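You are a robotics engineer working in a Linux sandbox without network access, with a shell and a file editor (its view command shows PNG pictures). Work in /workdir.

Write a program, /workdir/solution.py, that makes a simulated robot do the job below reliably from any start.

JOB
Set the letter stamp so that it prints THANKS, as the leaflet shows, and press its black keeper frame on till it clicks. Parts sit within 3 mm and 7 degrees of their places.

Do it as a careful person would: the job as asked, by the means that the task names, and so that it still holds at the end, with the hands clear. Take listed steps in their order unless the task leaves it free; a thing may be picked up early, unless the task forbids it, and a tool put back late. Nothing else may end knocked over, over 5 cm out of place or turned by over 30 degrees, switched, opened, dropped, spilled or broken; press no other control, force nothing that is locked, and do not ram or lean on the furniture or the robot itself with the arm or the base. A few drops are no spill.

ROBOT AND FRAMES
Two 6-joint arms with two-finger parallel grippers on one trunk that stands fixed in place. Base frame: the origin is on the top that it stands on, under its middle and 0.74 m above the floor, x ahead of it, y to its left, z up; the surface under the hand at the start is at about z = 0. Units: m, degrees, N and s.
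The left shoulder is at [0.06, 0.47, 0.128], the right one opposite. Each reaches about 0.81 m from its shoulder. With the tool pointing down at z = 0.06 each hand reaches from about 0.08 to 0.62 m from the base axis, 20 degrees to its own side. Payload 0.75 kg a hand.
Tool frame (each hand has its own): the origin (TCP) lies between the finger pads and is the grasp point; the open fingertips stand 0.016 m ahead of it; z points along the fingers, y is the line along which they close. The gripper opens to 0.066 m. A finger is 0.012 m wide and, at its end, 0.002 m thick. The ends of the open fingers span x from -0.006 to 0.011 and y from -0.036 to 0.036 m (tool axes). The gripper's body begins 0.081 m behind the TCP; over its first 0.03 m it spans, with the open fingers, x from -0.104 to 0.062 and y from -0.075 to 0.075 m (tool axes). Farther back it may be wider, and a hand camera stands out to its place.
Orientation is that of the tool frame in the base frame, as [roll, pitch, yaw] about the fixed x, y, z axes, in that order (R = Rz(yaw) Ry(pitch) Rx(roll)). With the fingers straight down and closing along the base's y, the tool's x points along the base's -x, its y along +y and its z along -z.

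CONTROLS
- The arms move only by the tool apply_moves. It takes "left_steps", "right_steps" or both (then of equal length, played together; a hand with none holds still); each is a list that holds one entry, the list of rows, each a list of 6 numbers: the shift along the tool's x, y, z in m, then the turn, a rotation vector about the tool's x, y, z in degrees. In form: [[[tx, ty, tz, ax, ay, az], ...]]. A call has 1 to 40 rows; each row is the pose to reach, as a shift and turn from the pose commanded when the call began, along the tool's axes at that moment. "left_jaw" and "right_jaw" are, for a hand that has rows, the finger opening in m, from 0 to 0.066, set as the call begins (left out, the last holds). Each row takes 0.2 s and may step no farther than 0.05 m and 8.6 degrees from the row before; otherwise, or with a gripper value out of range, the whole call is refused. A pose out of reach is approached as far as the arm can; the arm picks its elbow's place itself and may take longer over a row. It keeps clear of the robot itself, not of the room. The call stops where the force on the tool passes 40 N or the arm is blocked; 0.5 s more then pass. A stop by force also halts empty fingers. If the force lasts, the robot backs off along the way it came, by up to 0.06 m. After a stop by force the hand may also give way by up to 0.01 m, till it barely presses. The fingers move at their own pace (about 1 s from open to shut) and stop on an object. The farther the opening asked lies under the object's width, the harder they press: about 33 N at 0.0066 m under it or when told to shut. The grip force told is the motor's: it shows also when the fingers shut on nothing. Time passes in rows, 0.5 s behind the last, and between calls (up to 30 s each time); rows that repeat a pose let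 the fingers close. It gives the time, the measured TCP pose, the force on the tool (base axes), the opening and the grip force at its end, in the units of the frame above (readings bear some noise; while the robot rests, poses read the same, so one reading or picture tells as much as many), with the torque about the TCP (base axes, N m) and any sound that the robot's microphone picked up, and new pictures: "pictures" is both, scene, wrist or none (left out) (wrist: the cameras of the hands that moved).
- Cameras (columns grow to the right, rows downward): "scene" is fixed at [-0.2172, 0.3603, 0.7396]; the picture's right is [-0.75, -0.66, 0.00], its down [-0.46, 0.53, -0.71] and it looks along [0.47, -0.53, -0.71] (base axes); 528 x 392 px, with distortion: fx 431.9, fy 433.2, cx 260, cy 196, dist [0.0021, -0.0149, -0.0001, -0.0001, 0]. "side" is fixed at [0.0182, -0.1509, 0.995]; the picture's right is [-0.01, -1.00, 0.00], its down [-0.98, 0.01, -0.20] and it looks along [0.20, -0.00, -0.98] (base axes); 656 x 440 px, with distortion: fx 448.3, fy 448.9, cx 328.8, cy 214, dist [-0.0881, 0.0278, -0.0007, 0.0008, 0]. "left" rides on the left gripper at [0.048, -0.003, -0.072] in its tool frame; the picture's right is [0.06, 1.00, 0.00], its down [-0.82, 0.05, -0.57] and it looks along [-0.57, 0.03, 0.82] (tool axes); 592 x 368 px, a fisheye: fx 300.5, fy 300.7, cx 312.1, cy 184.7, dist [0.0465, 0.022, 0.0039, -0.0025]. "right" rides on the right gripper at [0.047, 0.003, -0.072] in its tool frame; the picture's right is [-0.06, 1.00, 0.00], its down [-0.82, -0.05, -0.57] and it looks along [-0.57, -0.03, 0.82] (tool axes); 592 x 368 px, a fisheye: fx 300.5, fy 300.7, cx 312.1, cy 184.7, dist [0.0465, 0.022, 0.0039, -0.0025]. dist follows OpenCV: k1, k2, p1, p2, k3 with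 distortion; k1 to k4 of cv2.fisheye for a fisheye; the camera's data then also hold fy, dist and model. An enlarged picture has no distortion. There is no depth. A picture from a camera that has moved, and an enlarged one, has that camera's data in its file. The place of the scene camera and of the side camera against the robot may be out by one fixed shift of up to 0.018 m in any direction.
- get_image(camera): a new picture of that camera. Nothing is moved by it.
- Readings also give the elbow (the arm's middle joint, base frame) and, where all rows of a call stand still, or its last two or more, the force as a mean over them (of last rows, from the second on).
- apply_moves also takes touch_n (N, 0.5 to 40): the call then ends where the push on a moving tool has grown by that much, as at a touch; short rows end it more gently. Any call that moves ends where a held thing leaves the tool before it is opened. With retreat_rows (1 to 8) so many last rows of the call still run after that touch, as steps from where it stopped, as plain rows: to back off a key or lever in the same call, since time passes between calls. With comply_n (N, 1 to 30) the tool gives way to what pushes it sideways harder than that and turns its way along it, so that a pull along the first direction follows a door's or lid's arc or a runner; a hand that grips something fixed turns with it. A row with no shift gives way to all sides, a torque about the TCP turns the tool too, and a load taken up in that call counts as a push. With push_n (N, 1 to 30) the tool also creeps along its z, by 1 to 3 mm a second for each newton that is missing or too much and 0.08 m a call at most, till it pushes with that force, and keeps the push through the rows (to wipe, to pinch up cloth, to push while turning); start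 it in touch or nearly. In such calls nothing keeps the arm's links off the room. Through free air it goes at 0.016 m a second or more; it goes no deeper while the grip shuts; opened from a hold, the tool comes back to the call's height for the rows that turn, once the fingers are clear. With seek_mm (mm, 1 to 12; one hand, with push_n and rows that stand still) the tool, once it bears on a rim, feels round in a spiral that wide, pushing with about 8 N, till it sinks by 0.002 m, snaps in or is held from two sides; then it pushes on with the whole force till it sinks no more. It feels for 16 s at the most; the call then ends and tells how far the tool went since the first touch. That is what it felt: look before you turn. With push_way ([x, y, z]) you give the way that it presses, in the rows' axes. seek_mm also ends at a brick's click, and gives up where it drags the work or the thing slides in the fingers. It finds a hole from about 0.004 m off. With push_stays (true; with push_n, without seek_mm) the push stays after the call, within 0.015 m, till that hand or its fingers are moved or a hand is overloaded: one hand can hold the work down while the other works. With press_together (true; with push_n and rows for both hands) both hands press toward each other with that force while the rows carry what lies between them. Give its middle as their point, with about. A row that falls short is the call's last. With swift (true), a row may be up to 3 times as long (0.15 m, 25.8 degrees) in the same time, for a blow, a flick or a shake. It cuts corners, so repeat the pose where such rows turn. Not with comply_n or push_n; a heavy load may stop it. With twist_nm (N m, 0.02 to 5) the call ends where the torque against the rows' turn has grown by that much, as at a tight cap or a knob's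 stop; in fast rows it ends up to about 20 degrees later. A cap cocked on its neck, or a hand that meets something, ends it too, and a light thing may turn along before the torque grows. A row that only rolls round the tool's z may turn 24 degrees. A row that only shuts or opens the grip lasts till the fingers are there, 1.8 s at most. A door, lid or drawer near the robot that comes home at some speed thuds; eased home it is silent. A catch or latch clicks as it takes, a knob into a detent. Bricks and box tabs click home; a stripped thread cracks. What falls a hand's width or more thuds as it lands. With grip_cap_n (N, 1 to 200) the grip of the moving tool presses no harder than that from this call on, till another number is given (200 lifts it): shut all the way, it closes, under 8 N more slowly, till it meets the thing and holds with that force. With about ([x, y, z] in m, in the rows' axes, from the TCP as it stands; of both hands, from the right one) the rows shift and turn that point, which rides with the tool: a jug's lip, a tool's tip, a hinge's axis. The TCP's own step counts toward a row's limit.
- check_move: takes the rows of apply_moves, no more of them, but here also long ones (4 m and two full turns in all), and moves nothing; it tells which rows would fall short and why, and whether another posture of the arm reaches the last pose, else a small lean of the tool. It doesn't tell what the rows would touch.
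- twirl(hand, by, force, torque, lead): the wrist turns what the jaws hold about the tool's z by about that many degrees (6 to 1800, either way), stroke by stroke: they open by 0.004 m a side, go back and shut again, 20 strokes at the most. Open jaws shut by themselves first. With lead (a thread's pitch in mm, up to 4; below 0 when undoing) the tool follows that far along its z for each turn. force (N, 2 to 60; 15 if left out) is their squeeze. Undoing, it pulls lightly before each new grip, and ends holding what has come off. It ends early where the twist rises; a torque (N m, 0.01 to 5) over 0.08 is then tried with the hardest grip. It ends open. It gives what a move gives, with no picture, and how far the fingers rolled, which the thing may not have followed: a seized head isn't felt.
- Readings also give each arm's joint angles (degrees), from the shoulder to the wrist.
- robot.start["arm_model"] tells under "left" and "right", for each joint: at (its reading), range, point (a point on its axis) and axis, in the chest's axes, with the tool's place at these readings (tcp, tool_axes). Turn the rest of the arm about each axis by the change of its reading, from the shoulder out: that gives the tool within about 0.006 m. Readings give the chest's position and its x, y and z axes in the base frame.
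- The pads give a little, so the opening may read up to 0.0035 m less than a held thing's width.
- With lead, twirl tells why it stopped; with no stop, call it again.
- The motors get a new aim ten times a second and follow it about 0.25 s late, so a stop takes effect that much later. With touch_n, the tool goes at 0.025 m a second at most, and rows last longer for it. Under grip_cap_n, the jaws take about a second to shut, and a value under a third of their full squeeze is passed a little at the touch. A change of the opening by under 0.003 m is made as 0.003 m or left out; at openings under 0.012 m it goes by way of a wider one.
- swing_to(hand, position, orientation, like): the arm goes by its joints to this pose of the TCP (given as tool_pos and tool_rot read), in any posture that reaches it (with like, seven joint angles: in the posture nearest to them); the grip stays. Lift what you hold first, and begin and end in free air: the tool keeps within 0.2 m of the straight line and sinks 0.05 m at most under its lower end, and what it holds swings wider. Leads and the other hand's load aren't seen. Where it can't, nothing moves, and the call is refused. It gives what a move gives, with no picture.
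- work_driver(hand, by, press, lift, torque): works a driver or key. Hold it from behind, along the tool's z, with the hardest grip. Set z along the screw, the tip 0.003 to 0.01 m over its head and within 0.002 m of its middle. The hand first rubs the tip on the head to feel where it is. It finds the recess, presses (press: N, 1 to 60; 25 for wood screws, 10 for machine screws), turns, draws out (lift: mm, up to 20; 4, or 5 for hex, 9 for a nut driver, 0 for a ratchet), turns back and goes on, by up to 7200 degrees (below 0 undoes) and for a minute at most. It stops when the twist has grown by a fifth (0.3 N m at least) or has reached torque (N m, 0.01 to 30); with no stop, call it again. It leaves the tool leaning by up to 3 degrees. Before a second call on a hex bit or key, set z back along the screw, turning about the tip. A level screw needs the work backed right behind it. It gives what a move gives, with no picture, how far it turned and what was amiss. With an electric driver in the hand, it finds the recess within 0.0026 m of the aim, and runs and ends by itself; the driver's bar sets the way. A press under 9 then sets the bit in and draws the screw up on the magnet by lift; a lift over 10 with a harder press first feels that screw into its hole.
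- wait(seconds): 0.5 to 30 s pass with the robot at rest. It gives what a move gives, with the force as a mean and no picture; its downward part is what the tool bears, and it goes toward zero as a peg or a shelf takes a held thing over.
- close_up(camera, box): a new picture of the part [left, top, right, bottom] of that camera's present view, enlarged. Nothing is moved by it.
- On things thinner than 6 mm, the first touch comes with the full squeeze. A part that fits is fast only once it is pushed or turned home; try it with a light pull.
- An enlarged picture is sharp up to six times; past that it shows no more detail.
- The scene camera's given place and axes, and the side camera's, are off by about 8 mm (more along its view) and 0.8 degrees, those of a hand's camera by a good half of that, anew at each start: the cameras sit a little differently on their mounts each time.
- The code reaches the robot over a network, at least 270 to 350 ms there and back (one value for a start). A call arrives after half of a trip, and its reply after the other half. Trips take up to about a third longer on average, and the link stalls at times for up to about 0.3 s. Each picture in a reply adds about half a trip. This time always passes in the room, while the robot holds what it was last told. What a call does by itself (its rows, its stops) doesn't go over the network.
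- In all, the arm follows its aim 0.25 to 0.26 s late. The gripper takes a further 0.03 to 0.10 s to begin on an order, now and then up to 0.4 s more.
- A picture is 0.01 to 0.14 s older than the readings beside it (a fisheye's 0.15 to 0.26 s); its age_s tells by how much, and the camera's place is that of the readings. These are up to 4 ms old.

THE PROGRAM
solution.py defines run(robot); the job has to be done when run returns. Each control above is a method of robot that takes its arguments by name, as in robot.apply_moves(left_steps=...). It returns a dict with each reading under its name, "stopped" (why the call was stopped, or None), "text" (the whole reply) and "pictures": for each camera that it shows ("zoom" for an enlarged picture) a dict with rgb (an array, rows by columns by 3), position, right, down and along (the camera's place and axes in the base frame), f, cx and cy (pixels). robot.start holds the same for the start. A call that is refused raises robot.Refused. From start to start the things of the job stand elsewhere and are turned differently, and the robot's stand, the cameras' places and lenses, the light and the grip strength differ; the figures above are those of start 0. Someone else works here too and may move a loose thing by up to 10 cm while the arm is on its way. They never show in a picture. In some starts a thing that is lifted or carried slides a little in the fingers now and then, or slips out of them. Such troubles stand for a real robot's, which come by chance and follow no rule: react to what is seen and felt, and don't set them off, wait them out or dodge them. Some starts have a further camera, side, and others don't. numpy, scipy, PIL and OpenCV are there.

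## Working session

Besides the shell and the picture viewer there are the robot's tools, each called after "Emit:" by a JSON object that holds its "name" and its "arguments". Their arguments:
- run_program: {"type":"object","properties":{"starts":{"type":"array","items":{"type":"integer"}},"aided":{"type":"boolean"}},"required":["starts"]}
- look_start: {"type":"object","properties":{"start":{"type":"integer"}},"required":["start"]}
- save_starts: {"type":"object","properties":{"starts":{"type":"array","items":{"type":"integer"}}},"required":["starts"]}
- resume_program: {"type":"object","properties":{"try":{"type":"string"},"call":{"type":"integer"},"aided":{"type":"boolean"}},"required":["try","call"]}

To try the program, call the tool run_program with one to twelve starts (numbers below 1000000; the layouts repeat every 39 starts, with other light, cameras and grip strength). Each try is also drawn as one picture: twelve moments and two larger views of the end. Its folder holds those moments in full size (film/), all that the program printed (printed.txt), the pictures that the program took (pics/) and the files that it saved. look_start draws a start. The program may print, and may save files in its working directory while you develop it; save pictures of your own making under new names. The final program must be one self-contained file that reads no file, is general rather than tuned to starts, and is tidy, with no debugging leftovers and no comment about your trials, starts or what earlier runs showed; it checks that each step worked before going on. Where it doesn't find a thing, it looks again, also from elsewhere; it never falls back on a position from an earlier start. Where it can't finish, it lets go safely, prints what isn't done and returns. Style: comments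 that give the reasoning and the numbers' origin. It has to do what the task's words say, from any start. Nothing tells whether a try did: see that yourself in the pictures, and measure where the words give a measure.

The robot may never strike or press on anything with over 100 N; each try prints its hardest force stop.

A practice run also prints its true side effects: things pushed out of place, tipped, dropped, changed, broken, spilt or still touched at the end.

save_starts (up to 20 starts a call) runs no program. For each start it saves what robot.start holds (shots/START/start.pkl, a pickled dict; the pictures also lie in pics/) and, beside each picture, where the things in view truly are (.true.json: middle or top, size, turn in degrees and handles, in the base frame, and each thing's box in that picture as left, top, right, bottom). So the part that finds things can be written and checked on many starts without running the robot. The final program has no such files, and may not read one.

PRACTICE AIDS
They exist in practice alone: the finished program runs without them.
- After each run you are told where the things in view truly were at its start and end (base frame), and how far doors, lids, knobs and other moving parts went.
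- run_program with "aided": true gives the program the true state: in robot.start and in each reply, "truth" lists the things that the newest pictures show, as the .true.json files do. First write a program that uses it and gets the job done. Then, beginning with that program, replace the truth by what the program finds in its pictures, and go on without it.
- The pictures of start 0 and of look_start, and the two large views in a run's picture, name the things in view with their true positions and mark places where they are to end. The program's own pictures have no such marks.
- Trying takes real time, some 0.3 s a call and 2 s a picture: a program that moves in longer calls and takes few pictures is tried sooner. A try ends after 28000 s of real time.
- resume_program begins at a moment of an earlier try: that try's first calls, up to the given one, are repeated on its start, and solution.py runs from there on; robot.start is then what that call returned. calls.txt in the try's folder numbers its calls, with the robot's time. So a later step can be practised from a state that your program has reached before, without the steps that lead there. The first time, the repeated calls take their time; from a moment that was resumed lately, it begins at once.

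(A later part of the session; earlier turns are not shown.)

```bash
cd /workdir && cat src/40_belief.py src/50_search.py src/60_room.py
```

```text
# ---------------------------------------------------------------- what the robot believes

class Belief:
    """A Kalman filter over each arm's joint errors, each hand camera's seat and each thing's pose.

    The hands truly lie degrees off their readings. Every sighting of a thing that stands level on
    the table tells how far, so the filter calibrates the arms while it tracks the things."""

    JOINT_ERROR = np.array([1, 1, 1, 3, 3, 3]) * DEG      # before any sighting; mostly in the wrist
    DRIFT = 0.12 * DEG                                    # its change over a radian of travel
    CAMERA_ERROR = spread_of(3, 5, 0.35, 0.35)

    def __init__(self):
        self.slots, self.things, self.joints, self.widths = {}, {}, {}, {}
        self.state, self.spread = np.zeros(0), np.zeros((0, 0))
        self.start_over()

    def start_over(self):
        """Forget all things and all certainty, but keep the arms' errors as the best guess."""
        self.things, errors = {}, self.state.copy()
        for hand in HANDS:
            self.restart(hand, np.diag(self.JOINT_ERROR ** 2))
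            self.restart(hand + " camera", self.CAMERA_ERROR)
        self.state[:len(errors)] = errors

    def restart(self, name, spread):
        if name not in self.slots:
            self.slots[name] = slice(len(self.state), len(self.state) + 6)
            self.state, self.spread = np.pad(self.state, (0, 6)), np.pad(self.spread, (0, 6))
        slot = self.slots[name]
        self.state[slot], self.spread[slot], self.spread[:, slot] = 0, 0, 0
        self.spread[slot, slot] = spread

    def loosen(self, name, spread):
        self.spread[self.slots[name], self.slots[name]] += spread

    def place(self, name, T, spread, carrier=None):
        """Put a thing at the pose T (base frame), from now on riding with a hand or another thing."""
        self.things[name] = (carrier, inverse(self.pose(carrier)) @ T)
        self.restart(name, spread)

    def carrier(self, name):
        return self.things[name][0] if name in self.things else None

    def moved(self, hand, joints, width):
        travel = abs(joints - self.joints.get(hand, joints)).sum()
        self.joints[hand], self.widths[hand] = joints, width
        known = np.diag(self.spread)[self.slots[hand]] < self.JOINT_ERROR ** 2
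        self.loosen(hand, np.diag(known * (self.DRIFT ** 2 * travel + (0.02 * DEG) ** 2)))

    def joint_errors(self, hand):
        return self.state[self.slots[hand]]

    def pose(self, name, view=None, state=None):
        """The pose in the base frame of a hand's tool, a camera or a thing; now, or as in a view."""
        if name is None:
            return np.eye(4)
        own = (self.state if state is None else state)[self.slots[name]]
        if name in HANDS:
            return tool_pose(name, (view.joints if view and view.hand == name else self.joints[name]) + own)
        hand = name.split()[0]
        carrier, seat = self.things.get(name) or (hand, CAMERA[hand])
        return self.pose(carrier, view, state) @ seat @ from_twist(own)

    def camera(self, view, state=None):
        return self.pose(view.hand + " camera", view, state)

    def seen_from(self, view, name, state=None):
        return inverse(self.camera(view, state)) @ self.pose(name, view, state)

    def miss(self, view, name, seen, state):
        """The twist from a pose in a view to where a state has the thing, and its change with the state."""
        def twist(state):
            return to_twist(inverse(seen) @ self.seen_from(view, name, state))
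        involved, link = {view.hand, view.hand + " camera"}, name
        while link is not None:
            involved.add(link)
            link = self.carrier(link)
        miss, slopes = twist(state), np.zeros((6, len(state)))
        for link in involved:
            for k in range(len(state))[self.slots[link]]:
                nudged = state.copy()
                nudged[k] += 1e-6
                slopes[:, k] = (twist(nudged) - miss) / 1e-6
        return miss, slopes

    def shape(self, name, view):
        if name == "mount":
            return mount_shape("".join(letter for letter in WORD if self.carrier(letter) == name))
        return fingers_shape(round(view.width / MM, 1)) if name in HANDS else SHAPES[name]

    def scene(self, view, name):
        """The fingers and the things near the named one, which may hide parts of it."""
        here = self.pose(name, view)[:3, 3]
        near = [n for n in self.things if norm(self.pose(n, view)[:3, 3] - here) < 0.15]
        others = [n for n in near if n != name and not (name == "mount" and n in WORD and self.carrier(n) == name)]
        fingers = [(self.shape(view.hand, view), self.seen_from(view, view.hand))]
        return [] if name in HANDS else fingers + [(SHAPES[n], self.seen_from(view, n)) for n in others]

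    def fit(self, view, name, slack=0):
        """Fit a thing (or, by a hand's name, its fingers) in a view; slack adds to the covariance of its pose."""
        expected = self.seen_from(view, name)
        slopes = self.miss(view, name, expected, self.state)[1]
        return align(view, self.shape(name, view), expected, slopes @ self.spread @ slopes.T + slack, self.scene(view, name))

    def bearing(self, view, name, seen):
        """What a letter spotted from afar (camera's frame) tells: the ray to its face and, roughly, its turn."""
        face = np.array([0, 0, BLOCK_TOP - MM])
        ray = face - inverse(seen)[:3, 3]
        sideways = np.linalg.svd(ray[None])[2][1:] / (0.5 * MM + 0.002 * norm(ray))
        rows = np.vstack([np.c_[sideways, np.cross(face, sideways)], np.eye(6)[5] / (5 * DEG)])
        miss, slopes = self.miss(view, name, seen, self.state)
        prior = np.linalg.inv(slopes @ self.spread @ slopes.T + 1e-12 * np.eye(6))
        left = np.linalg.solve(prior + rows.T @ rows, prior @ miss)
        return Fit(seen, rows.T @ rows, np.zeros(6), miss @ prior @ (miss - left), 1.0)

    def absorb(self, view, name, fit):
        state, unit = self.state, np.eye(len(self.state))
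        for _ in range(3):      # relinearised, as the first corrections are several degrees
            miss, slopes = self.miss(view, name, fit.pose, state)
            miss = miss - slopes @ (state - self.state)
            spread = np.linalg.solve(unit + self.spread @ slopes.T @ fit.information @ slopes, self.spread)
            state = self.state + spread @ slopes.T @ (fit.pull - fit.information @ miss)
        self.state, self.spread = state, (spread + spread.T) / 2

    def observe(self, view, name, least=0.6):
        """Fit a thing in a view and, if at least that share of its edges agrees, believe it."""
        fit = self.fit(view, name)
        if fit.share >= least:
            self.absorb(view, name, fit)
        return fit.share >= least


# ---------------------------------------------------------------- searching pictures from above

class Plan:
    """A level grid in the base frame; rows run along y and columns along x."""

    def __init__(self, low, high, cell):
        self.low, self.cell = np.array(low, float), cell
        self.grid = np.stack(np.meshgrid(*(np.arange(a, b, cell) for a, b in zip(low, high))), -1)

    def index(self, places):
        cells = np.rint((np.asarray(places)[..., :2] - self.low) / self.cell).astype(int)
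        return np.clip(cells[..., 1], 0, self.grid.shape[0] - 1), np.clip(cells[..., 0], 0, self.grid.shape[1] - 1)

    def look(self, belief, view, z):
        """A view laid on the plane at height z, and how steeply (a cosine, 0 if unseen) it sees each cell."""
        camera = belief.camera(view)
        points = apply(inverse(camera), np.dstack([self.grid, np.full(self.grid.shape[:2], z)]))
        pixels = view.project(points)
        steepness = (camera[2, 3] - z) / norm(points) * view.contains(pixels) * (points[..., 2] > 0.01)
        return view.sample(view.smooth, pixels), steepness * (view.sample(hand_cover(belief, view), pixels) < 0.01)

    def mosaic(self, belief, views, z, feature):
        """feature(image, seen) of the view that sees each cell most steeply, and which cells are seen at all."""
        best, out = np.full(self.grid.shape[:2], 0.5), None
        for view in views:
            image, steepness = self.look(belief, view, z)
            values, steepness = feature(image, steepness > 0.5), cv2.erode(steepness, np.ones((3, 3)))
            out = np.zeros_like(values) if out is None else out
            out[steepness > best] = values[steepness > best]
            best = np.maximum(best, steepness)
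        return out, best > 0.5


def hand_cover(belief, view):
    """The part of a picture that the fingers and what they hold cover."""
    cover = np.zeros(view.rgb.shape[:2], np.float32)
    for name in [view.hand] + view.held:
        T = belief.seen_from(view, name)
        for corners in belief.shape(name, view).corners:
            # The lens bends straight edges, so each solid is drawn from a mesh of small triangles.
            for triangle in ConvexHull(corners).simplices:
                pixels = view.project(apply(T, MESH @ corners[triangle]))
                cv2.fillPoly(cover, [np.rint(np.clip(pixels, -3000, 3000)).astype(np.int32)], 1)
    return cv2.dilate(cover, np.ones((7, 7)))


MESH = np.vstack([np.linspace(a, b, 8) for a, b in zip(np.eye(3), np.roll(np.eye(3), -1, 0))])


def peaks(score, apart, least, most):
    """Rows and columns of a map's highest local peaks."""
    found = np.argwhere((score >= cv2.dilate(score, np.ones((apart, apart)))) & (score > least))
    return found[np.argsort(-score[tuple(found.T)])[:most]]


def letter_bank():
    """Every letter's face at every 5 degrees and a pixel a millimetre, ready for normalised correlation."""
    faces, masks, labels = [], [], []
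    for letter in STROKES:
        face, mask = np.full((250, 250), 0.3, np.float32), np.zeros((250, 250), np.float32)
        face[35:215, 55:195], mask[25:225, 45:205] = 1, 1
        face = cv2.GaussianBlur(face - 0.8 * ink(letter, 2.8), (0, 0), 11)      # as bold and blurred as from afar
        for degrees in range(0, 360, 5):
            turn = cv2.getRotationMatrix2D((124.5, 124.5), -degrees, 1)
            small, inside = (cv2.resize(cv2.warpAffine(image, turn, (250, 250)), (25, 25), interpolation=cv2.INTER_AREA).ravel()
                             for image in (face, mask))
            inside = inside > 0.5
            small = (small - small[inside].mean()) * inside
            faces.append(small / norm(small))
            masks.append(inside)
            labels.append((letter, degrees * DEG))
    return np.array(faces), np.array(masks[:72], np.float32), labels


FACES, FACE_MASKS, FACE_LABELS = letter_bank()


def likenesses(patches):
    """Correlation of flattened patches with each of FACES."""
    variance = patches ** 2 @ FACE_MASKS.T - (patches @ FACE_MASKS.T) ** 2 / FACE_MASKS.sum(1)
    return patches @ FACES.T / np.tile(np.sqrt(np.maximum(variance, 1)), len(STROKES))


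def shows_letter(view, T, letter):
    """Whether the block fitted at T (camera's frame) bears that letter, the right way up."""
    face = np.dstack([*np.mgrid[-12:13, -12:13][::-1] * MM, np.full((25, 25), (PLATE_TOP + BLOCK_TOP) / 2)])
    likeness = likenesses(view.sample(view.smooth, view.project(apply(T, face))).min(2).reshape(1, -1))[0]
    return likeness[FACE_LABELS.index((letter, 0))] > max(likeness.max() - 0.06, 0.4)


def find_letters(belief, view):
    """The upright blocks in a view, as (likeness, letter, pose in the camera's frame), best first."""
    camera = belief.camera(view)
    height = camera[2, 3] - PLATE_TOP
    plan = Plan(camera[:2, 3] - 1.2 * height, camera[:2, 3] + 1.2 * height, MM)
    image, steepness = plan.look(belief, view, (PLATE_TOP + BLOCK_TOP) / 2)
    white = image.min(2)
    usable = cv2.erode((steepness > 0.62).astype(np.uint8), np.ones((17, 17)), borderValue=0)
    usable[:16], usable[-16:], usable[:, :16], usable[:, -16:] = 0, 0, 0, 0
    plates = cv2.morphologyEx(white, cv2.MORPH_CLOSE, np.ones((5, 5)))
    blobs = (cv2.GaussianBlur(plates, (0, 0), 5) - cv2.GaussianBlur(plates, (0, 0), 12)) * usable
    found = []
    for row, column in peaks(blobs, 15, 3, 40):
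        patches = np.lib.stride_tricks.sliding_window_view(white[row - 16:row + 17, column - 16:column + 17], (25, 25))
        likeness = likenesses(patches.reshape(81, -1))
        shift, face = np.unravel_index(likeness.argmax(), likeness.shape)
        letter, yaw = FACE_LABELS[face]
        place = plan.grid[row + shift // 9 - 4, column + shift % 9 - 4]
        found.append((likeness.max(), letter, inverse(camera) @ pose(*place, 0, yaw)))
    return sorted((f for f in found if f[0] > MAYBE), key=lambda f: -f[0])


# Likenesses: faces seen steeply reach 0.85 and more. From aslant they fall to 0.7, where one letter
# may pass for another (up to 0.8) and so may the leaflet's drawings (up to 0.75).
MAYBE, LIKELY, SURE = 0.72, 0.8, 0.85


TABLE = Plan((-0.02, -0.5), (0.64, 0.5), 2 * MM)


def shades(image, seen):
    """The logarithms of the colours, counted from the table's, which fills most of a view."""
    shade = np.log(image + 5)
    return shade - np.median(shade[seen], 0)


def unlike_table(shade):
    """Whether a colour differs from the table's apart from its brightness. The table's
    own stay under 0.08 in this measure, shadows included; grey things show 0.17 and more."""
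    return norm(shade - shade.mean(-1, keepdims=True)) > 0.12


def is_maple(shade):
    """Maple is both brighter and redder than the keeper: 1 to 1.6 in this measure against -0.4 to 0.25."""
    return np.median(2 * shade[:, 0] - shade[:, 2]) > 0.6


def edge_ways(image, _):
    """The way across each cell's edge as cosine and sine of twice its angle, so that it is the same
    whichever side is brighter. Its length goes from 0 on the plain table to 1 on any clear edge."""
    shade = np.log(image + 12)
    dx, dy = (cv2.Sobel(shade, -1, *order) / 8 for order in ((1, 0), (0, 1)))
    return np.dstack([(dx ** 2 - dy ** 2).sum(2), (2 * dx * dy).sum(2)]) / ((dx ** 2 + dy ** 2).sum(2)[..., None] + 0.06 ** 2)


def find_bar(belief, views, name):
    """The pose of the mount or the keeper, or None. The keeper may lie on its cradle, the table, the mount or the letters."""
    bottoms = [0] if name == "mount" else [KEEPER_REST, 0, MOUNT_TOP, MOUNT_TOP - POCKET_DEPTH + BLOCK_TOP]
    found = [bar for bottom in bottoms for bar in bars_at(belief, views, name, bottom)]
    return max(found, key=lambda bar: bar[0])[1] if found else None


def bars_at(belief, views, name, bottom):
    """Scores and poses of bars with six openings and bare table round them, unlike their drawings
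    in the leaflet. Only the mount is maple."""
    edges = SHAPES[name].edges[SHAPES[name].edges[:, 2] > SHAPES[name].edges[:, 2].max() - 0.1 * MM]
    ways, shade = (TABLE.mosaic(belief, views, bottom + edges[0, 2], feature)[0] for feature in (edge_ways, shades))
    ways = cv2.split(cv2.GaussianBlur(ways, (0, 0), 0.7))
    yaws, scores = np.arange(0, 180, 3) * DEG, []
    for yaw in yaws:
        groups = []      # the rails' edges and the rungs' edges must both be there
        for group, across in ((abs(edges[:, 3]) > 0.5, yaw + np.pi / 2), (abs(edges[:, 3]) < 0.5, yaw)):
            cells = np.rint(apply(pose(yaw=yaw), edges[group, :3]) / TABLE.cell).astype(int) + 45
            kernel = np.zeros((91, 91), np.float32)
            np.add.at(kernel, (cells[:, 1], cells[:, 0]), 1 / group.sum())
            field = ways[0] * float(np.cos(2 * across)) + ways[1] * float(np.sin(2 * across))
            groups.append(np.maximum(cv2.filter2D(field, -1, kernel, borderType=cv2.BORDER_CONSTANT), 0))
        scores.append(np.sqrt(groups[0] * groups[1]))
    score, which = np.max(scores, 0), np.argmax(scores, 0)
    for cell in map(tuple, peaks(score, 31, 0.3, 8)):
        T = pose(*TABLE.grid[cell], bottom, yaws[which[cell]])
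        rails, beside = (shade[TABLE.index(apply(T, [(x * MM, s * y * MM, 0) for x in range(-70, 71, 5) for s in (-1, 1)]))]
                         for y in (16, 42))
        if unlike_table(beside).mean() < 0.7 and is_maple(rails) == (name == "mount"):
            yield score[cell], T


# ---------------------------------------------------------------- what is in the way

LEAFLET_RISE, LEAFLET_TOP = 2.0, 0.27      # it leans back by 27 degrees
TALL_CLUTTER, LOW_CLUTTER = 0.145, 0.032   # the chalkboard's height; and a block's, which is more than a ball's
TRUNK_RADIUS = 0.032                       # a pole 0.021 m in radius, and a margin


def survey_clutter(belief, views):
    """How high the things that are not part of the job stand over each cell of the table."""
    shade, seen = TABLE.mosaic(belief, views, 0, shades)
    covered = seen & unlike_table(shade) & (grown(heights_of(belief, belief.things), 0.016) == 0)
    covered = cv2.morphologyEx(covered.astype(np.uint8), cv2.MORPH_OPEN, np.ones((5, 5)))
    heights = np.zeros(covered.shape, np.float32)
    # Nothing can be set down on the keeper's cradle or on the robot's flat feet.
    heights[heights_of(belief, ["keeper"]) > 0] = 0.003
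    for middle, radius in (((0, 0), 0.06), (SHOULDER["left"][:2], 0.13), (SHOULDER["right"][:2], 0.13)):
        away = norm(TABLE.grid - middle)
        heights[away < radius - 0.015], covered[away < radius + 0.01] = 0.02, 0
    count, labels = cv2.connectedComponents(covered)
    for label in range(1, count):
        part = labels == label
        places = TABLE.grid[part]
        if np.ptp(places[:, 1]) > 0.3:
            rows = np.flatnonzero(part.any(1))
            front = TABLE.grid[rows, part[rows].argmax(1)].astype(np.float32)
            dx, dy, x, y = cv2.fitLine(front, cv2.DIST_WELSCH, 0.003, 1e-4, 1e-3).ravel()
            behind = (TABLE.grid - (x, y)) @ np.array([dy, -dx]) * np.sign(dy)
            beside = (TABLE.grid - (x, y)) @ np.array([dx, dy])
            part = (beside > beside[part].min()) & (beside < beside[part].max())
            heights = np.maximum(heights, np.clip(behind * LEAFLET_RISE, 0, LEAFLET_TOP) * part)
        else:
            heights[part] = TALL_CLUTTER if len(places) * TABLE.cell ** 2 > 0.045 ** 2 else LOW_CLUTTER
    return grown(heights.astype(np.float32), 0.008)


def carved(clutter, belief, view):
    """The clutter, cut down from above for as long as a view shows bare table through its top."""
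    image, steepness = TABLE.look(belief, view, 0)
    table = np.median(np.log(image[(steepness > 0.5) & (clutter == 0)] + 5), 0)
    bare = (hand_cover(belief, view) == 0) & ~unlike_table(np.log(view.smooth + 5) - table)
    bare, clutter = cv2.erode(bare.astype(np.float32), np.ones((5, 5))), clutter.copy()
    for z in np.arange(LEAFLET_TOP, -0.005, -0.01):
        points = apply(inverse(belief.camera(view)), np.dstack([TABLE.grid, np.full(clutter.shape, z)]))
        pixels = view.project(points)
        free = (view.sample(bare, pixels) > 0.99) & view.contains(pixels) & (points[..., 2] > 0.03)
        clutter[free & (clutter > z) & (clutter < z + 0.011)] = max(z, 0)
    return clutter


def grown(heights, margin):
    size = 2 * int(round(margin / TABLE.cell)) + 1
    return cv2.dilate(heights, cv2.getStructuringElement(cv2.MORPH_ELLIPSE, (size, size)))


def heights_of(belief, names):
    heights = np.zeros(TABLE.grid.shape[:2], np.float32)
    solids = [apply(belief.pose(name), corners) for name in names for corners in SHAPES[name].corners]
    for corners in sorted(solids, key=lambda c: c[:, 2].max()):
        outline = cv2.convexHull(np.rint((corners[:, :2] - TABLE.low) / TABLE.cell * 8).astype(np.int32))
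        cv2.fillConvexPoly(heights, outline, float(corners[:, 2].max()), shift=3)
    return heights


@lru_cache(maxsize=None)
def hand_points(opening):
    """Points over the fingers at an opening, the gripper's body and the wrist, in the tool's frame."""
    points = []
    for back in (0, 6, 12, 18, 26, 36, 50, 70):
        for x in np.linspace(-0.3 - 0.36 * back, 9.5 + 0.2 * back, 4):
            points += [(x, s * (opening / MM / 2 + y), 15.5 - back) for s in (-1, 1) for y in (0.1 * back, 2.2 + 0.42 * back)]
    # The body is a cross: the fingers' rail along y and a bracket along -x, on a hub that bears the camera.
    points += [(x, y, z) for x in (-17, 0, 17) for y in np.linspace(-75, 75, 11) for z in (-81, -111)]
    points += [(x, y, z) for x in np.linspace(-104, 62, 12) for y in (-20, 0, 20) for z in (-81, -111)]
    points += [(62 * np.cos(a), 62 * np.sin(a), z) for a in np.arange(24) * 15 * DEG for z in (-81, -111, -150, -200)]
    points += [(x, y, -65) for x in (35, 65) for y in (-22, 0, 22)]      # the camera
    return np.array(points) * MM


class Obstacles:
    """The clutter and all but some of the job's things, to judge tool poses against."""

    def __init__(self, belief, clutter, without=()):
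        self.belief = belief
        standing = [name for name in belief.things if name not in without and belief.carrier(name) not in (*without, *HANDS)]
        self.heights = np.maximum(clutter, heights_of(belief, standing))
        self.near, self.wide = grown(self.heights, 0.002), grown(self.heights, 0.008)

    def gap(self, points, heights):
        return (points[:, 2] - heights[TABLE.index(points)]).min()

    def margins(self, hand, T, points):
        """The room left to each joint's end, the trunk and the wall; 1 or more is comfortable, below 0 impossible."""
        q = joints_for(hand, T) - self.belief.joint_errors(hand)
        joints = np.minimum(q - JOINT_MIN, JOINT_MAX - q) / (np.array([10, 10, 30, 20, 15, 10]) * DEG)
        # Reaching close in, the upper arm leans back. It would meet the wall beside the robot at 0.29.
        lean_back = np.sin(q[1]) * np.sin(q[0]) * np.sign(SHOULDER[hand][1])
        return np.r_[joints, (norm(points[:, :2]).min() - TRUNK_RADIUS) / 0.03, (0.25 - lean_back) / 0.1]

    def strain(self, hand, T, opening):
        """How awkward a pose near the table is, with the way down to it; infinite if it can't be taken."""
        points, hover = apply(T, hand_points(opening)), at_height(T, max(T[2, 3], TRAVEL_HEIGHT))
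        margins = self.margins(hand, T, points)
        if margins.min() < 0 or self.gap(points, self.near) < 0.5 * MM:
            return np.inf
        margins = np.minimum(margins, self.margins(hand, hover, points))
        if margins.min() < 0:
            return np.inf
        # A nearly stretched arm is soft and lands millimetres off, so the elbow counts most.
        cramp = np.maximum(1 - margins, 0) ** 2 @ [1, 1, 8, 1, 1, 1, 1, 1]
        return cramp + (self.gap(points, self.wide) < 0.5 * MM) + (lean_of(T) / (25 * DEG)) ** 2

    def route(self, hand, start, goal, carried):
        """Corners of the lowest clear way between two tool poses, or None. carried: points riding with the tool."""
        middle = joints_for(hand, start) / 2 + joints_for(hand, goal) / 2
        side = np.sign(SHOULDER[hand][1])
        detour = pose(0.27, 0.15 * side, 0, -side * 57 * DEG - middle[5]) @ DOWN      # free of wall, trunk and leaflet
        lowest = max(TRAVEL_HEIGHT, min(start[2, 3], goal[2, 3]))
        for z in lowest + np.array([0, 0.04, 0.08, 0.13]):
            for via in ([], [detour]):
                corners = [at_height(start, max(z, start[2, 3]))] + [at_height(T, z) for T in via] + [at_height(goal, max(z, goal[2, 3]))]
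                way = [T for a, b in zip(corners, corners[1:]) for T in path_between(hand, a, b)]
                if all(self.passable(hand, T, carried) for T in way[:-1]):
                    return corners + [goal]
        return None

    def passable(self, hand, T, carried):
        points = apply(T, carried)
        margins = np.delete(self.margins(hand, T, points), 2)      # an arm at full stretch just passes farther in
        return margins.min() > -0.15 and self.gap(points, self.wide) > 0


TRAVEL_HEIGHT = 0.09      # of the TCP: whatever hangs from it then clears the set stamp by 14 mm
```

```bash
cd /workdir && cat src/65_arm.py src/68_plan.py dev/rec.py dev/mk.sh dev/ed.py
```

```text
# ---------------------------------------------------------------- moving an arm

class Setback(Exception):
    """A step went wrong in a way that a fresh look and another go may mend."""


class Lost(Setback):
    def __init__(self, name):
        super().__init__(f"{name} is not where it was")
        self.name = name


class Askew(Setback):
    def __init__(self, name):
        super().__init__(f"it can't be seen how {name} sits in the fingers")


PAD = np.array([4.5, 0, 11]) * MM                     # the middle of what the fingers touch, in the tool's frame
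PADS = PAD + np.array([[0, -15, 0], [0, 15, 0]]) * MM      # and of each pad, opened for a block


def in_rows(start, end):
    """Even steps from one pose to another, none beyond what a row may go (0.05 m and 8.6 degrees)."""
    twist = to_twist(inverse(start) @ end)
    count = int(max(norm(twist[:3]) / 0.048, norm(twist[3:]) / (8.2 * DEG))) + 1
    return [start @ from_twist(twist * (k + 1) / count) for k in range(count)]


class Arm:
    """Takes true tool poses and tells the motors what gets them there, allowing for the joints' errors,
    their sag and their friction. A joint stops short of its aim, so it is led in the way it goes."""

    COMPLIANCE = np.array([0, 0.21, 0.17, 0.7, 0.7, 0]) * DEG      # a joint's give for each N m

    def __init__(self, robot, belief, hand):
        self.robot, self.belief, self.hand = robot, belief, hand
        self.grasp, self.heard = None, ""
        self.read(robot.start)
        self.lose_track()

    def read(self, reply):
        measured = pose(*reply[self.hand + "_tool_pos"], *np.radians(reply[self.hand + "_tool_rot"][::-1]))
        self.reply, self.reading, self.width = reply, joints_for(self.hand, measured), reply[self.hand + "_width"]
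        self.heard += reply.get("heard") or ""
        self.belief.moved(self.hand, self.reading, self.width)

    def lose_track(self):
        """At the start and after a stop, the commanded pose is known only to be near the measured one."""
        self.aim, self.goal = tool_pose(self.hand, self.reading), self.reading
        self.way, self.trim, self.aim_known = np.zeros(6), np.zeros(6), False

    @property
    def pose(self):
        return self.belief.pose(self.hand)

    @property
    def held(self):
        return [name for name in self.belief.things if self.belief.carrier(name) == self.hand]

    def readings_for(self, T):
        return joints_for(self.hand, T, least_bend=12 * DEG) - self.belief.joint_errors(self.hand)

    def aim_for(self, q, way):
        # Degrees of sag and play, fitted to slow moves of each joint in both directions.
        fore = FOREARM * np.sin(q[1] + q[2])
        reach = fore + UPPER_ARM * np.sin(q[1]) + ELBOW_OFFSET * np.cos(q[1])
        sag = np.array([0, 2.6 * reach, 1.6 * fore, 0, 0, 0]) * DEG
        play = np.array([0.4, 1.7 * reach, 0.65, 0.15, 0.22, 0.35]) * DEG
        return tool_pose(self.hand, q + way * (play + self.trim) - sag)

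    def send(self, aims, jaw=None, **options):
        if jaw is not None:
            options[self.hand + "_jaw"] = float(jaw)
        aims = [T for start, end in zip([self.aim] + aims, aims) for T in in_rows(start, end)]
        for first in range(0, len(aims), 40):
            part = aims[first:first + 40]
            rows = [(to_twist(inverse(self.aim) @ T) / [1, 1, 1, DEG, DEG, DEG]).tolist() for T in part]
            try:
                self.read(self.robot.apply_moves(**{self.hand + "_steps": [rows]}, **options))
                self.aim, stopped = part[-1], self.reply["stopped"]
            except self.robot.Refused as why:
                stopped = str(why)
            if stopped:
                self.lose_track()
                raise Setback(stopped)

    def follow(self, postures, **options):
        """Go through postures, given as joint readings, and come to rest at the last."""
        way, aims = np.zeros(6), []
        for q in postures:
            going = abs(q - self.goal) > 0.05 * DEG
            way, self.goal = np.where(going, np.sign(q - self.goal), way), np.where(going, q, self.goal)
            aims.append(self.aim_for(q, way))
        # The joints that bear no weight would creep on under their lead, so it is taken off them.
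        self.goal, self.way = postures[-1], way * [0, 1, 1, 0, 1, 0]
        self.send(aims + [aims[-1], self.aim_for(self.goal, self.way)], **options)
        return way

    def line(self, start, goal, step=0.025):
        return [self.readings_for(T) for T in path_between(self.hand, start, goal, step)]

    def travel(self, corners, jaw=None):
        """Go through tool poses, pausing at each so that no corner is cut, to one in free air."""
        postures, last = [], self.pose
        for T in corners:
            if norm(to_twist(inverse(last) @ T)) > MM or not postures:
                postures += self.line(last, T)
                postures.append(postures[-1])
            last = T
        self.trim = np.zeros(6)
        self.follow(postures[:-1], jaw=jaw)
        if not self.aim_known:
            with suppress(self.robot.Refused):
                self.robot.swing_to(hand=self.hand, position=self.aim[:3, 3].tolist(), like=self.reply[self.hand + "_joint angles"],
                                    orientation=Rotation.from_matrix(self.aim[:3, :3]).as_euler("xyz", degrees=True).tolist())
                self.aim_known = True
            self.follow([self.goal])

    def rise(self, dz, step=0.012, **options):
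        """Straight up or down from the last goal."""
        start = tool_pose(self.hand, self.goal + self.belief.joint_errors(self.hand))
        self.follow(self.line(start, raised(start, dz), step), **options)

    def press(self, *forces):
        """Push on what the tool rests on with each force in turn; gives the force read at the end. Each joint
        is wound up by its own share of the load, since merely aiming lower would also push the work aside."""
        heights = np.array([tool_pose(self.hand, self.goal + 1e-4 * unit)[2, 3] for unit in np.eye(6)])
        levers = (tool_pose(self.hand, self.goal)[2, 3] - heights) / 1e-4
        self.send([self.aim_for(self.goal + self.COMPLIANCE * levers * force, self.way) for force in forces + forces[-1:] * 2])
        return self.reply[self.hand + "_ft_force"][2]

    def miss(self, goal, points):
        """How far some points of the tool (tool's frame) lie sideways of their goals, at most."""
        return norm((apply(self.pose, points) - apply(goal, points))[:, :2]).max()

    def settle(self, goal, top, within, points=PADS):
        """Come down on a goal from the height top, again until the readings agree. Small moves only stick
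        and slip, but a whole approach repeats to 0.3 mm, so each one is trimmed by the last one's miss."""
        above = at_height(goal, top)
        run_up = self.readings_for(above) - np.array([0.7, 0, 0, 0.5, 0, 0.9]) * DEG
        for gain in (0.7, 0.4, 0.3, 0.3):
            up = at_height(self.pose, top)
            postures = self.line(self.pose, up) + self.line(up, above) + [run_up] * 2 + [self.readings_for(above)] * 2
            way = self.follow(postures + self.line(above, goal, 0.01))
            if self.miss(goal, points) < within:
                return
            self.trim = np.clip(self.trim + gain * way * (self.goal - self.reading), -DEG, DEG)

    def grip(self, opening):
        self.send([self.aim], jaw=opening)

    def look(self):
        self.send([self.aim], pictures="wrist")
        return View(self.hand, self.reply["pictures"][self.hand], self.reading, self.width, self.held)

    def look_closer(self, view, name):
        """An enlarged picture of a thing that a view has just shown."""
        pixels = view.project(apply(self.belief.seen_from(view, name), np.vstack(SHAPES[name].corners)))
        size = np.array(view.rgb.shape[1::-1])
        box = np.r_[np.clip(pixels.min(0) - 30, 0, size - 100), np.clip(pixels.max(0) + 30, 100, size)]
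        picture = self.robot.close_up(camera=self.hand, box=[int(v) for v in box])["pictures"]["zoom"]
        return View(self.hand, picture, self.reading, self.width, self.held)


# ---------------------------------------------------------------- choosing grasps

Grasp = namedtuple("Grasp", "cost hand pose width crosswise")      # pose: the tool's in the thing's frame
Leg = namedtuple("Leg", "cost grasp target")
NO_WAY = Leg(np.inf, None, None)

FINGERTIPS = np.array([[-0.3, 0, 15.5], [9.5, 0, 15.5]]) * MM
SPARE = 11 * MM                        # the fingers open this much wider than a thing


def grasps_of(places, widths):
    """Grasps at places (x, z, cost), closing crosswise (along the thing's y) and, with a second width,
    lengthwise. The tool may lean about the line along which it closes, by over 30 degrees as a last resort."""
    return [Grasp(cost + 0.05 * (pitch < 0) + 4 * (abs(pitch) > 30), hand,
                  pose(x * MM, 0, z * MM, (90 * way + turn) * DEG, pitch * DEG) @ DOWN @ pose(*-PAD), width * MM, way == 0)
            for hand in HANDS for x, z, cost in places for way, width in enumerate(widths) for turn in (0, 180)
            for pitch in range(-40, 41, 10)]


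# The fingertips end 5 mm over a block's flange, so they clear the mount when it is seated.
GRASPS = dict.fromkeys(WORD, grasps_of([(0, 18.5, 0), (0, 24, 1.5)], (19, 15)))
# They end 7 mm under the thin keeper, so it can slide some way without falling, or else just over what it lies on.
# Where there is no room beside it, it is taken through its windows, by the middle rung.
GRASPS["keeper"] = grasps_of([(0, -2.5, 0), (0, 0.5, 0.7)], (42,)) + grasps_of([(0, 5.5, 1.5), (0, 7, 3)], (42, 5))
# The keeper is pressed with the open fingers astride the letters: in the middle and, failing that, toward either
# end. These poses are in the mount's frame and stand about 6 mm over the keeper's rails.
PRESSES = [grasps_of([(x, 41.5, abs(x - places[0]) / 15) for x in places], (19,))
           for places in ((0, -22, 22, -44, 44), (44, 22), (-44, -22))]


# Where a thing may be set down on its way: the stretch of table that both arms reach.
STOPS = [(x, y) for x in (0.15, 0.19, 0.23, 0.27) for y in (-0.16, -0.1, -0.05, 0.0, 0.05, 0.1)]
STOP_COST = 3.0


def cheapest(options):
    return sorted((option for option in options if option.cost < np.inf), key=lambda option: option.cost)


def overhang(tool):
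    """How high over its place a thing must be let go for the fingertips to stay clear; tool is in the thing's frame."""
    return max(0.0, 0.7 * MM - apply(tool, FINGERTIPS)[:, 2].min())


def strained(obstacles, T, grasps, letting_go=False):
    """The grasps that can be had on a thing at T, cheapest first, with the strain there added to their cost."""
    def strain(grasp):
        return obstacles.strain(grasp.hand, raised(T @ grasp.pose, letting_go and overhang(grasp.pose)), grasp.width + SPARE)
    return cheapest(grasp._replace(cost=grasp.cost + strain(grasp)) for grasp in grasps)


def best_leg(obstacles, grasps, targets, letting_go=True):
    legs = [Leg(grasp.cost, grasp, T) for T in targets for grasp in strained(obstacles, T, grasps, letting_go)]
    return (cheapest(legs) + [NO_WAY])[0]


def lies_free(obstacles, name, T):
    """Whether a thing set down at T has bare table under it and for 8 mm round it."""
    low, high = (f(np.vstack(SHAPES[name].corners), 0) for f in (np.min, np.max))
    under = np.mgrid[low[0]:high[0]:0.004, low[1]:high[1]:0.004, 0:1].reshape(3, -1).T
    return obstacles.gap(apply(T, under), obstacles.wide) >= 0


def free_stops(obstacles, name):
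    stops = [pose(x, y, 0, yaw * DEG) for x, y in STOPS for yaw in range(0, 360, 45)]
    return [T for T in stops if lies_free(obstacles, name, T)]


def plan_carry(obstacles, name, grasps, seats):
    """The first leg of the best way to seat a thing, beginning with one of some grasps: straight there, or by
    way of a stop on the table where the other arm takes it over or it is taken another way round.
    Only a crosswise grasp leaves the fingers room between the letters."""
    best = best_leg(obstacles, [g for g in grasps if g.crosswise], seats)
    if best.cost > STOP_COST:
        off_table = [g for g in GRASPS[name] if g.crosswise and not overhang(g.pose)]
        last = cheapest(g for T in seats for g in strained(obstacles, T, off_table))[:24]
        for stop in free_stops(obstacles, name):
            first = best_leg(obstacles, grasps[:12], [stop])
            if first.cost + STOP_COST < best.cost:
                cost = first.cost + STOP_COST + best_leg(obstacles, last, [stop], letting_go=False).cost
                best = first._replace(cost=cost) if cost < best.cost else best
    return best


def seats_of(mount, name):
    """The poses in which a letter or the keeper is right on a mount."""
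    seat = pose(z=MOUNT_TOP) if name == "keeper" else pose(POCKETS[WORD.index(name)] * MM, 0, MOUNT_TOP - POCKET_DEPTH)
    either_way = name == "keeper" or name in SAME_UPSIDE_DOWN
    return [mount @ seat @ pose(yaw=yaw) for yaw in ((0, np.pi) if either_way else (0,))]


# ---- development recorder (not part of the final program)
import pickle as _pickle, time as _time, traceback as _tb, builtins as _b, copy as _copy
class _Rec:
    def __init__(s,r):s._r=r;s.start=r.start;s.Refused=r.Refused;s.calls=[];s.states={};s.base=0
    def __getattr__(s,n):
        def f(**kw):
            r=getattr(s._r,n)(**kw)
            ex={k:v for k,v in r.items() if k not in('text','pictures','truth','stops so far','stopped') and not k.startswith(('left_','right_','chest','clock','right joints allow','left joints allow')) and v is not None}
            if ex and n not in('close_up','get_image','check_move'):debug('#',n,str(ex)[:220],quiet=ex==s.__dict__.get('ex'))
            s.ex=ex
            e=dict(r);e['pictures']={k:dict(p,rgb=cv2.imencode('.png',p['rgb'])[1]) for k,p in r.get('pictures',{}).items()}
            s.calls.append((n,kw,e));return r
        return f
def print(*a):_b.print(REC.base+len(REC.calls),*a)
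LOG=[]
def debug(*a,quiet=False):
    LOG.append(' '.join(map(str,(REC.base+len(REC.calls),*a))))
    if not quiet:print(*a)
def _state(J):
    arms={h:{k:({a:b for a,b in v.items() if a!='pictures'} if k=='reply' else tuple(v) if k=='grasp' and v else v) for k,v in A.__dict__.items() if k not in('robot','belief')} for h,A in J.arms.items()}
    return _copy.deepcopy((J.belief.__dict__,arms,{k:v for k,v in J.__dict__.items() if k not in('robot','belief','arms')}))
def _restore(J,st):
    b,arms,rest=_copy.deepcopy(st);J.belief.__dict__.update(b);J.__dict__.update(rest)
    for h in arms:J.arms[h].__dict__.update(arms[h]);J.arms[h].grasp=J.arms[h].grasp and Grasp(*J.arms[h].grasp)
_do,_init=Job.do,Job.__init__
def _do2(J,step):
    REC.states.setdefault(step,(len(REC.calls),REC.base+len(REC.calls),_state(J)));_do(J,step)
def _init2(J,robot):
    _init(J,robot)
    if globals().get('RESUME'):
        _,REC.base,st=_pickle.load(open('/workdir/runs/%s/states.pkl'%RESUME[0],'rb'))[RESUME[1]];_restore(J,st)
_send=Arm.send;_plan={};_rng=np.random.default_rng()
def _send2(A,aims,jaw=None,**o):
    for name in A.held:
        if name in globals().get('DROPS',()):
            left=_plan.setdefault(name,[int(_rng.integers(*DROPS[name]))])
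            if left[0]>=0 and len(aims)>left[0] and jaw is None and not o:
                _send(A,aims[:left[0]] or [A.aim]);left[0]=-1;debug('DROP',name,A.belief.pose(name)[:3,3].round(3))
                _send(A,[A.aim],jaw=A.grasp.width+.004);_send(A,[A.aim],jaw=0);A.lose_track();raise Setback('the held thing left the tool')
            if left[0]>=0:left[0]=max(0,left[0]-len(aims))
    _send(A,aims,jaw,**o)
Arm.send=_send2
_run=run
def run(robot):
    global REC
    REC=_Rec(robot);Job.do,Job.__init__=_do2,_init2
    try:_run(REC)
    except Exception:_b.print(" | ".join(l.strip() for l in _tb.format_exc().splitlines() if l.strip()[0] not in "~^")[-420:])
    finally:
        open('log.txt','w').write('\n'.join(LOG)+'\n')
        _pickle.dump(({k:v for k,v in REC.start.items() if k!='pictures'},REC.calls),open('calls.pkl','wb'));_pickle.dump(REC.states,open('states.pkl','wb'))
#!/bin/sh
# development build: mk.sh [run step] restores the program's state before that step (for resume_program)
cd /workdir; cat src/[1-9]*.py dev/rec.py > solution.py
[ -n "$1" ] && echo "RESUME=('$1','$2')" >> solution.py && python3 -c "
import pickle;print('resume at call',pickle.load(open('runs/$1/states.pkl','rb'))['$2'][1])"
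python3 -m py_compile solution.py
def rep(f,*pairs):
    p='/workdir/src/'+f+'.py';s=open(p).read()
    for a,b in zip(pairs[::2],pairs[1::2]):
        if isinstance(a,tuple):
            i=s.index(a[0]);j=s.index(a[1],i) if a[1] else len(s);s=s[:i]+b+s[j:]
        else:
            assert s.count(a)==1,(f,a,s.count(a));s=s.replace(a,b)
    open(p,'w').write(s)
```

```bash
cd /workdir && ls runs | tail -30 && sh dev/mk.sh 021_start145 keeper && echo "DROPS={'keeper':(8,75)}" >> solution.py && cat runs/021_start145/log.txt | tail -32 | cut -c1-150
```

```text
019_start118
019_start120
019_start122
019_start123
019_start124
019_start126
019_start65
019_start95
020_start127
020_start128
020_start130
020_start131
020_start132
020_start133
020_start136
020_start137
020_start138
020_start139
020_start140
020_start142
021_start130
021_start144
021_start145
021_start146
021_start148
021_start149
021_start150
021_start151
021_start154
021_start155
resume at call 175
151 after True [-0.1 -0.1  1.6 -0.6 -1.  -0.4]
151 S right 0.0 
160 hold 0.97 0
160 slide [-0.8 -0.1 -0.1  0.2 -0.3 -0.1]
166 hold 0.97 0
166 slide [ 0.  -0.  -0.  -0.1 -0.  -0. ]
166 miss 1.5 [ 1.   1.  11.8 -0.  -0.1  0.1]
169 hold 0.95 0
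169 slide [ 0.1 -0.1  0.1 -0.2 -0.1  0. ]
169 miss 0.7 [ 0.5  0.4 11.5 -0.2 -0.2 -0. ]
170 entered [-0.4  0.2  6.1 -0.3 -0.1 -0.1]
171 down [-0.3  0.   1.3 -0.2 -0.1 -0.1]
175 after True [ 0.2 -0.7  0.4 -1.2 -0.   0.5]
175 keeper right 0.0 
185 hold 0.88 0
185 slide [ 0.1  0.2  0.9 -0.1 -0.3 -0.1]
191 hold 0.91 0
191 slide [-0.  -0.   0.1 -0.1 -0.   0. ]
191 miss 0.4 [ 0.2  0.1 22.4 -0.4 -0.1 -0.2]
192 entered [-1.1 -0.2 14.6 -0.3  0.  -0.2]
194 hold 0.78 0
194 wide 0.90 0
194 slide [-0.  -0.   0.1  0.   0.1 -0. ]
194 seen [-1.1 -0.1 14.5 -0.3 -0.  -0.3]
195 down [-0.8 -0.3 11.  -0.3  0.1 -0.2]
199 after True [ 0.4  0.1  1.3  0.3 -0.4 -0. ]
206 press 5 [-0.2, 2.2, 9.7] -4.9
207 press 9 [0.7, 1.6, 13.6] -5.0
208 press 13 [0.7, 1.4, 17.6] -5.1
209 press 17 [-1.1, -2.1, 20.5] -5.2
209 # apply_moves {'heard': 'snap'}
210 pressed right 0.004 21 [0.7, 2.9, 25.0]
```

Emit:
{"name": "resume_program", "arguments": {"try": "021_start145", "call": 175}}

```text
start 145: the program ran to its end; ended at 544 s after 54 calls; force stops 0; side effects: none; picture: runs/022_start145/film.png
truly, at the start (base frame, m): maple stamp mount middle [0.221, -0.036, 0.016], turned 49.0 degrees; red letter block middle [0.321, 0.063, 0.015], turned -65.0 degrees; orange letter block middle [0.43, -0.138, 0.015], turned -139.0 degrees; yellow letter block middle [0.346, 0.113, 0.015], turned 169.0 degrees; green letter block middle [0.347, -0.203, 0.015], turned -153.0 degrees; blue letter block middle [0.417, 0.045, 0.015], turned -7.0 degrees; purple letter block middle [0.171, -0.162, 0.015], turned -79.0 degrees; black keeper frame middle [0.36, -0.06, 0.015], turned -90.0 degrees; treats chalkboard middle [0.375, 0.37, 0.072], turned -90.0 degrees; terrazzo sign foot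 middle [0.28, 0.54, 0.016], turned -90.0 degrees; white ball finial middle [0.245, 0.38, 0.011], turned -90.0 degrees; leaflet middle [0.594, 0.63, 0.133], turned -90.0 degrees; grooved post middle [0.317, 0.725, 0.08], turned 0.0 degrees; white ball finial middle [0.245, 0.322, 0.011], turned -90.0 degrees; grooved post middle [0.253, 0.725, 0.08], turned 0.0 degrees; teal letter block middle [0.303, -0.2, 0.015], turned -90.0 degrees
truly, at the end (base frame, m): maple stamp mount middle [0.22, -0.037, 0.016], turned 48.0 degrees; red letter block middle [0.184, -0.078, 0.031], turned -132.0 degrees; orange letter block middle [0.198, -0.061, 0.031], turned 48.0 degrees; yellow letter block middle [0.213, -0.045, 0.031], turned -132.0 degrees; green letter block middle [0.228, -0.029, 0.031], turned -132.0 degrees; blue letter block middle [0.242, -0.012, 0.031], turned -132.0 degrees; purple letter block middle [0.257, 0.004, 0.031], turned 48.0 degrees; black keeper frame middle [0.22, -0.037, 0.028], turned 48.0 degrees; treats chalkboard middle [0.375, 0.37, 0.072], turned -90.0 degrees; white ball finial middle [0.245, 0.38, 0.011], turned -90.0 degrees; white ball finial middle [0.245, 0.322, 0.011], turned -90.0 degrees; terrazzo sign foot middle [0.28, 0.54, 0.016], turned -90.0 degrees; teal letter block middle [0.303, -0.2, 0.015], turned -90.0 degrees; pink letter block middle [0.303, 0.14, 0.015], turned -90.0 degrees; grooved post middle [0.317, 0.725, 0.08], turned 0.0 degrees; grooved post middle [0.253, 0.725, 0.08], turned 0.0 degrees
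186 DROP keeper [ 0.222 -0.035  0.046]
188 keeper: the held thing left the tool
194 hold 0.00 inf
194 slide [-0.9  0.  -2.4  0.6 -0.1 -0.1]
224 # apply_moves {'heard': 'snap'}
225 pressed right 0.004 29 [-0.4, 0.0, 26.5]
227 The stamp is set and its keeper has clicked.
```

```bash
cd /workdir && cat runs/022_start145/log.txt | cut -c1-150; sed -n 176,230p runs/022_start145/calls.txt | cut -c1-160
```

```text
175 keeper right 0.0 
184 hold 0.89 0
184 slide [ 0.1  0.1  0.7 -0.   0.  -0.1]
186 DROP keeper [ 0.222 -0.035  0.046]
189 keeper right 0.0 
194 hold 0.00 inf
194 wide 0.93 0
194 slide [-0.9  0.  -2.4  0.6 -0.1 -0.1]
200 hold 0.92 0
200 slide [ 0.  -0.  -0.  -0.2 -0.   0. ]
200 miss 1.7 [ 0.1  1.6 20.6 -0.1 -0.4 -0.1]
205 hold 0.93 0
205 slide [ 0. -0. -0. -0.  0. -0.]
205 miss 0.4 [-0.1 -0.3 21.4  0.1  0.2  0.1]
206 entered [-0.3 -0.3 15.4  0.1  0.2  0.1]
208 hold 0.88 0
208 slide [ 0.   0.   0.   0.1  0.  -0. ]
208 seen [-0.2 -0.3 15.3  0.2  0.2  0.1]
209 down [ 0.1 -0.1  6.6  0.2  0.3  0. ]
213 after True [ 0.1 -0.1  1.3  0.1 -0.1  0.1]
219 press 5 [-0.2, -0.9, 6.6] -5.0
220 press 9 [0.5, -0.6, 10.0] -5.0
221 press 13 [1.0, 3.0, 14.6] -5.1
222 press 17 [-0.7, -5.7, 14.6] -5.1
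223 press 21 [-0.4, -2.1, 20.4] -5.1
224 press 25 [-0.5, -2.5, 22.1] -5.2
224 # apply_moves {'heard': 'snap'}
225 pressed right 0.004 29 [-0.4, 0.0, 26.5]
176 433.9 s apply_moves
177 434.9 s apply_moves
178 438.4 s apply_moves
179 441.6 s apply_moves
180 443.5 s apply_moves
181 445.2 s apply_moves
182 452.6 s apply_moves
183 453.7 s apply_moves
184 454.1 s close_up
185 457.9 s apply_moves
186 460.9 s apply_moves
187 462.1 s apply_moves
188 463.9 s apply_moves
189 464.9 s apply_moves
190 467.3 s apply_moves
191 468.4 s swing_to
192 469.8 s apply_moves
193 470.8 s apply_moves
194 471.3 s close_up
195 475.1 s apply_moves
196 478.4 s apply_moves
197 481.6 s apply_moves
198 484.8 s apply_moves
199 485.8 s apply_moves
200 486.3 s close_up
201 489.8 s apply_moves
202 493.1 s apply_moves
203 496.1 s apply_moves
204 497.1 s apply_moves
205 497.6 s close_up
206 499.7 s apply_moves
207 500.7 s apply_moves
208 501.1 s close_up
209 503.1 s apply_moves
210 504.4 s apply_moves
211 506.2 s apply_moves
212 507.2 s apply_moves
213 507.8 s close_up
214 510.2 s apply_moves
215 511.3 s apply_moves
216 514.5 s apply_moves
217 517.8 s apply_moves
218 519.4 s apply_moves
219 521.0 s apply_moves
220 522.6 s apply_moves
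221 524.2 s apply_moves
222 525.8 s apply_moves
223 527.4 s apply_moves
224 529.1 s apply_moves
225 530.7 s apply_moves
226 532.7 s apply_moves
227 534.7 s apply_moves
228 542.0 s apply_moves
229 543.8 s apply_moves
```

View /workdir/runs/022_start145/film.png

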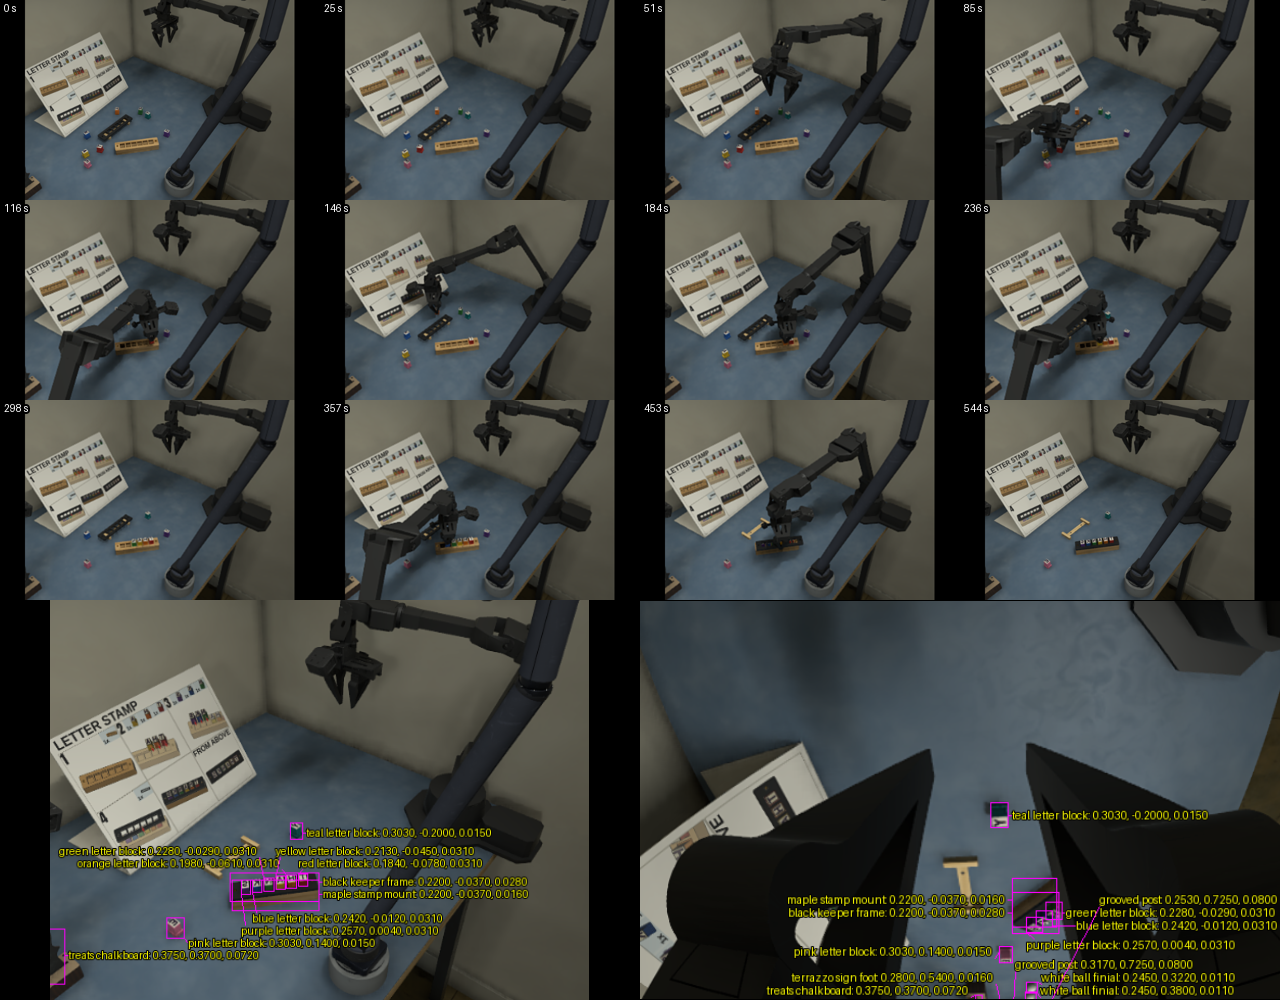

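```bash
cd /workdir && sh dev/mk.sh 021_start145 keeper && echo "DROPS={'keeper':(16,22)}" >> solution.py
```

```text
resume at call 175
```

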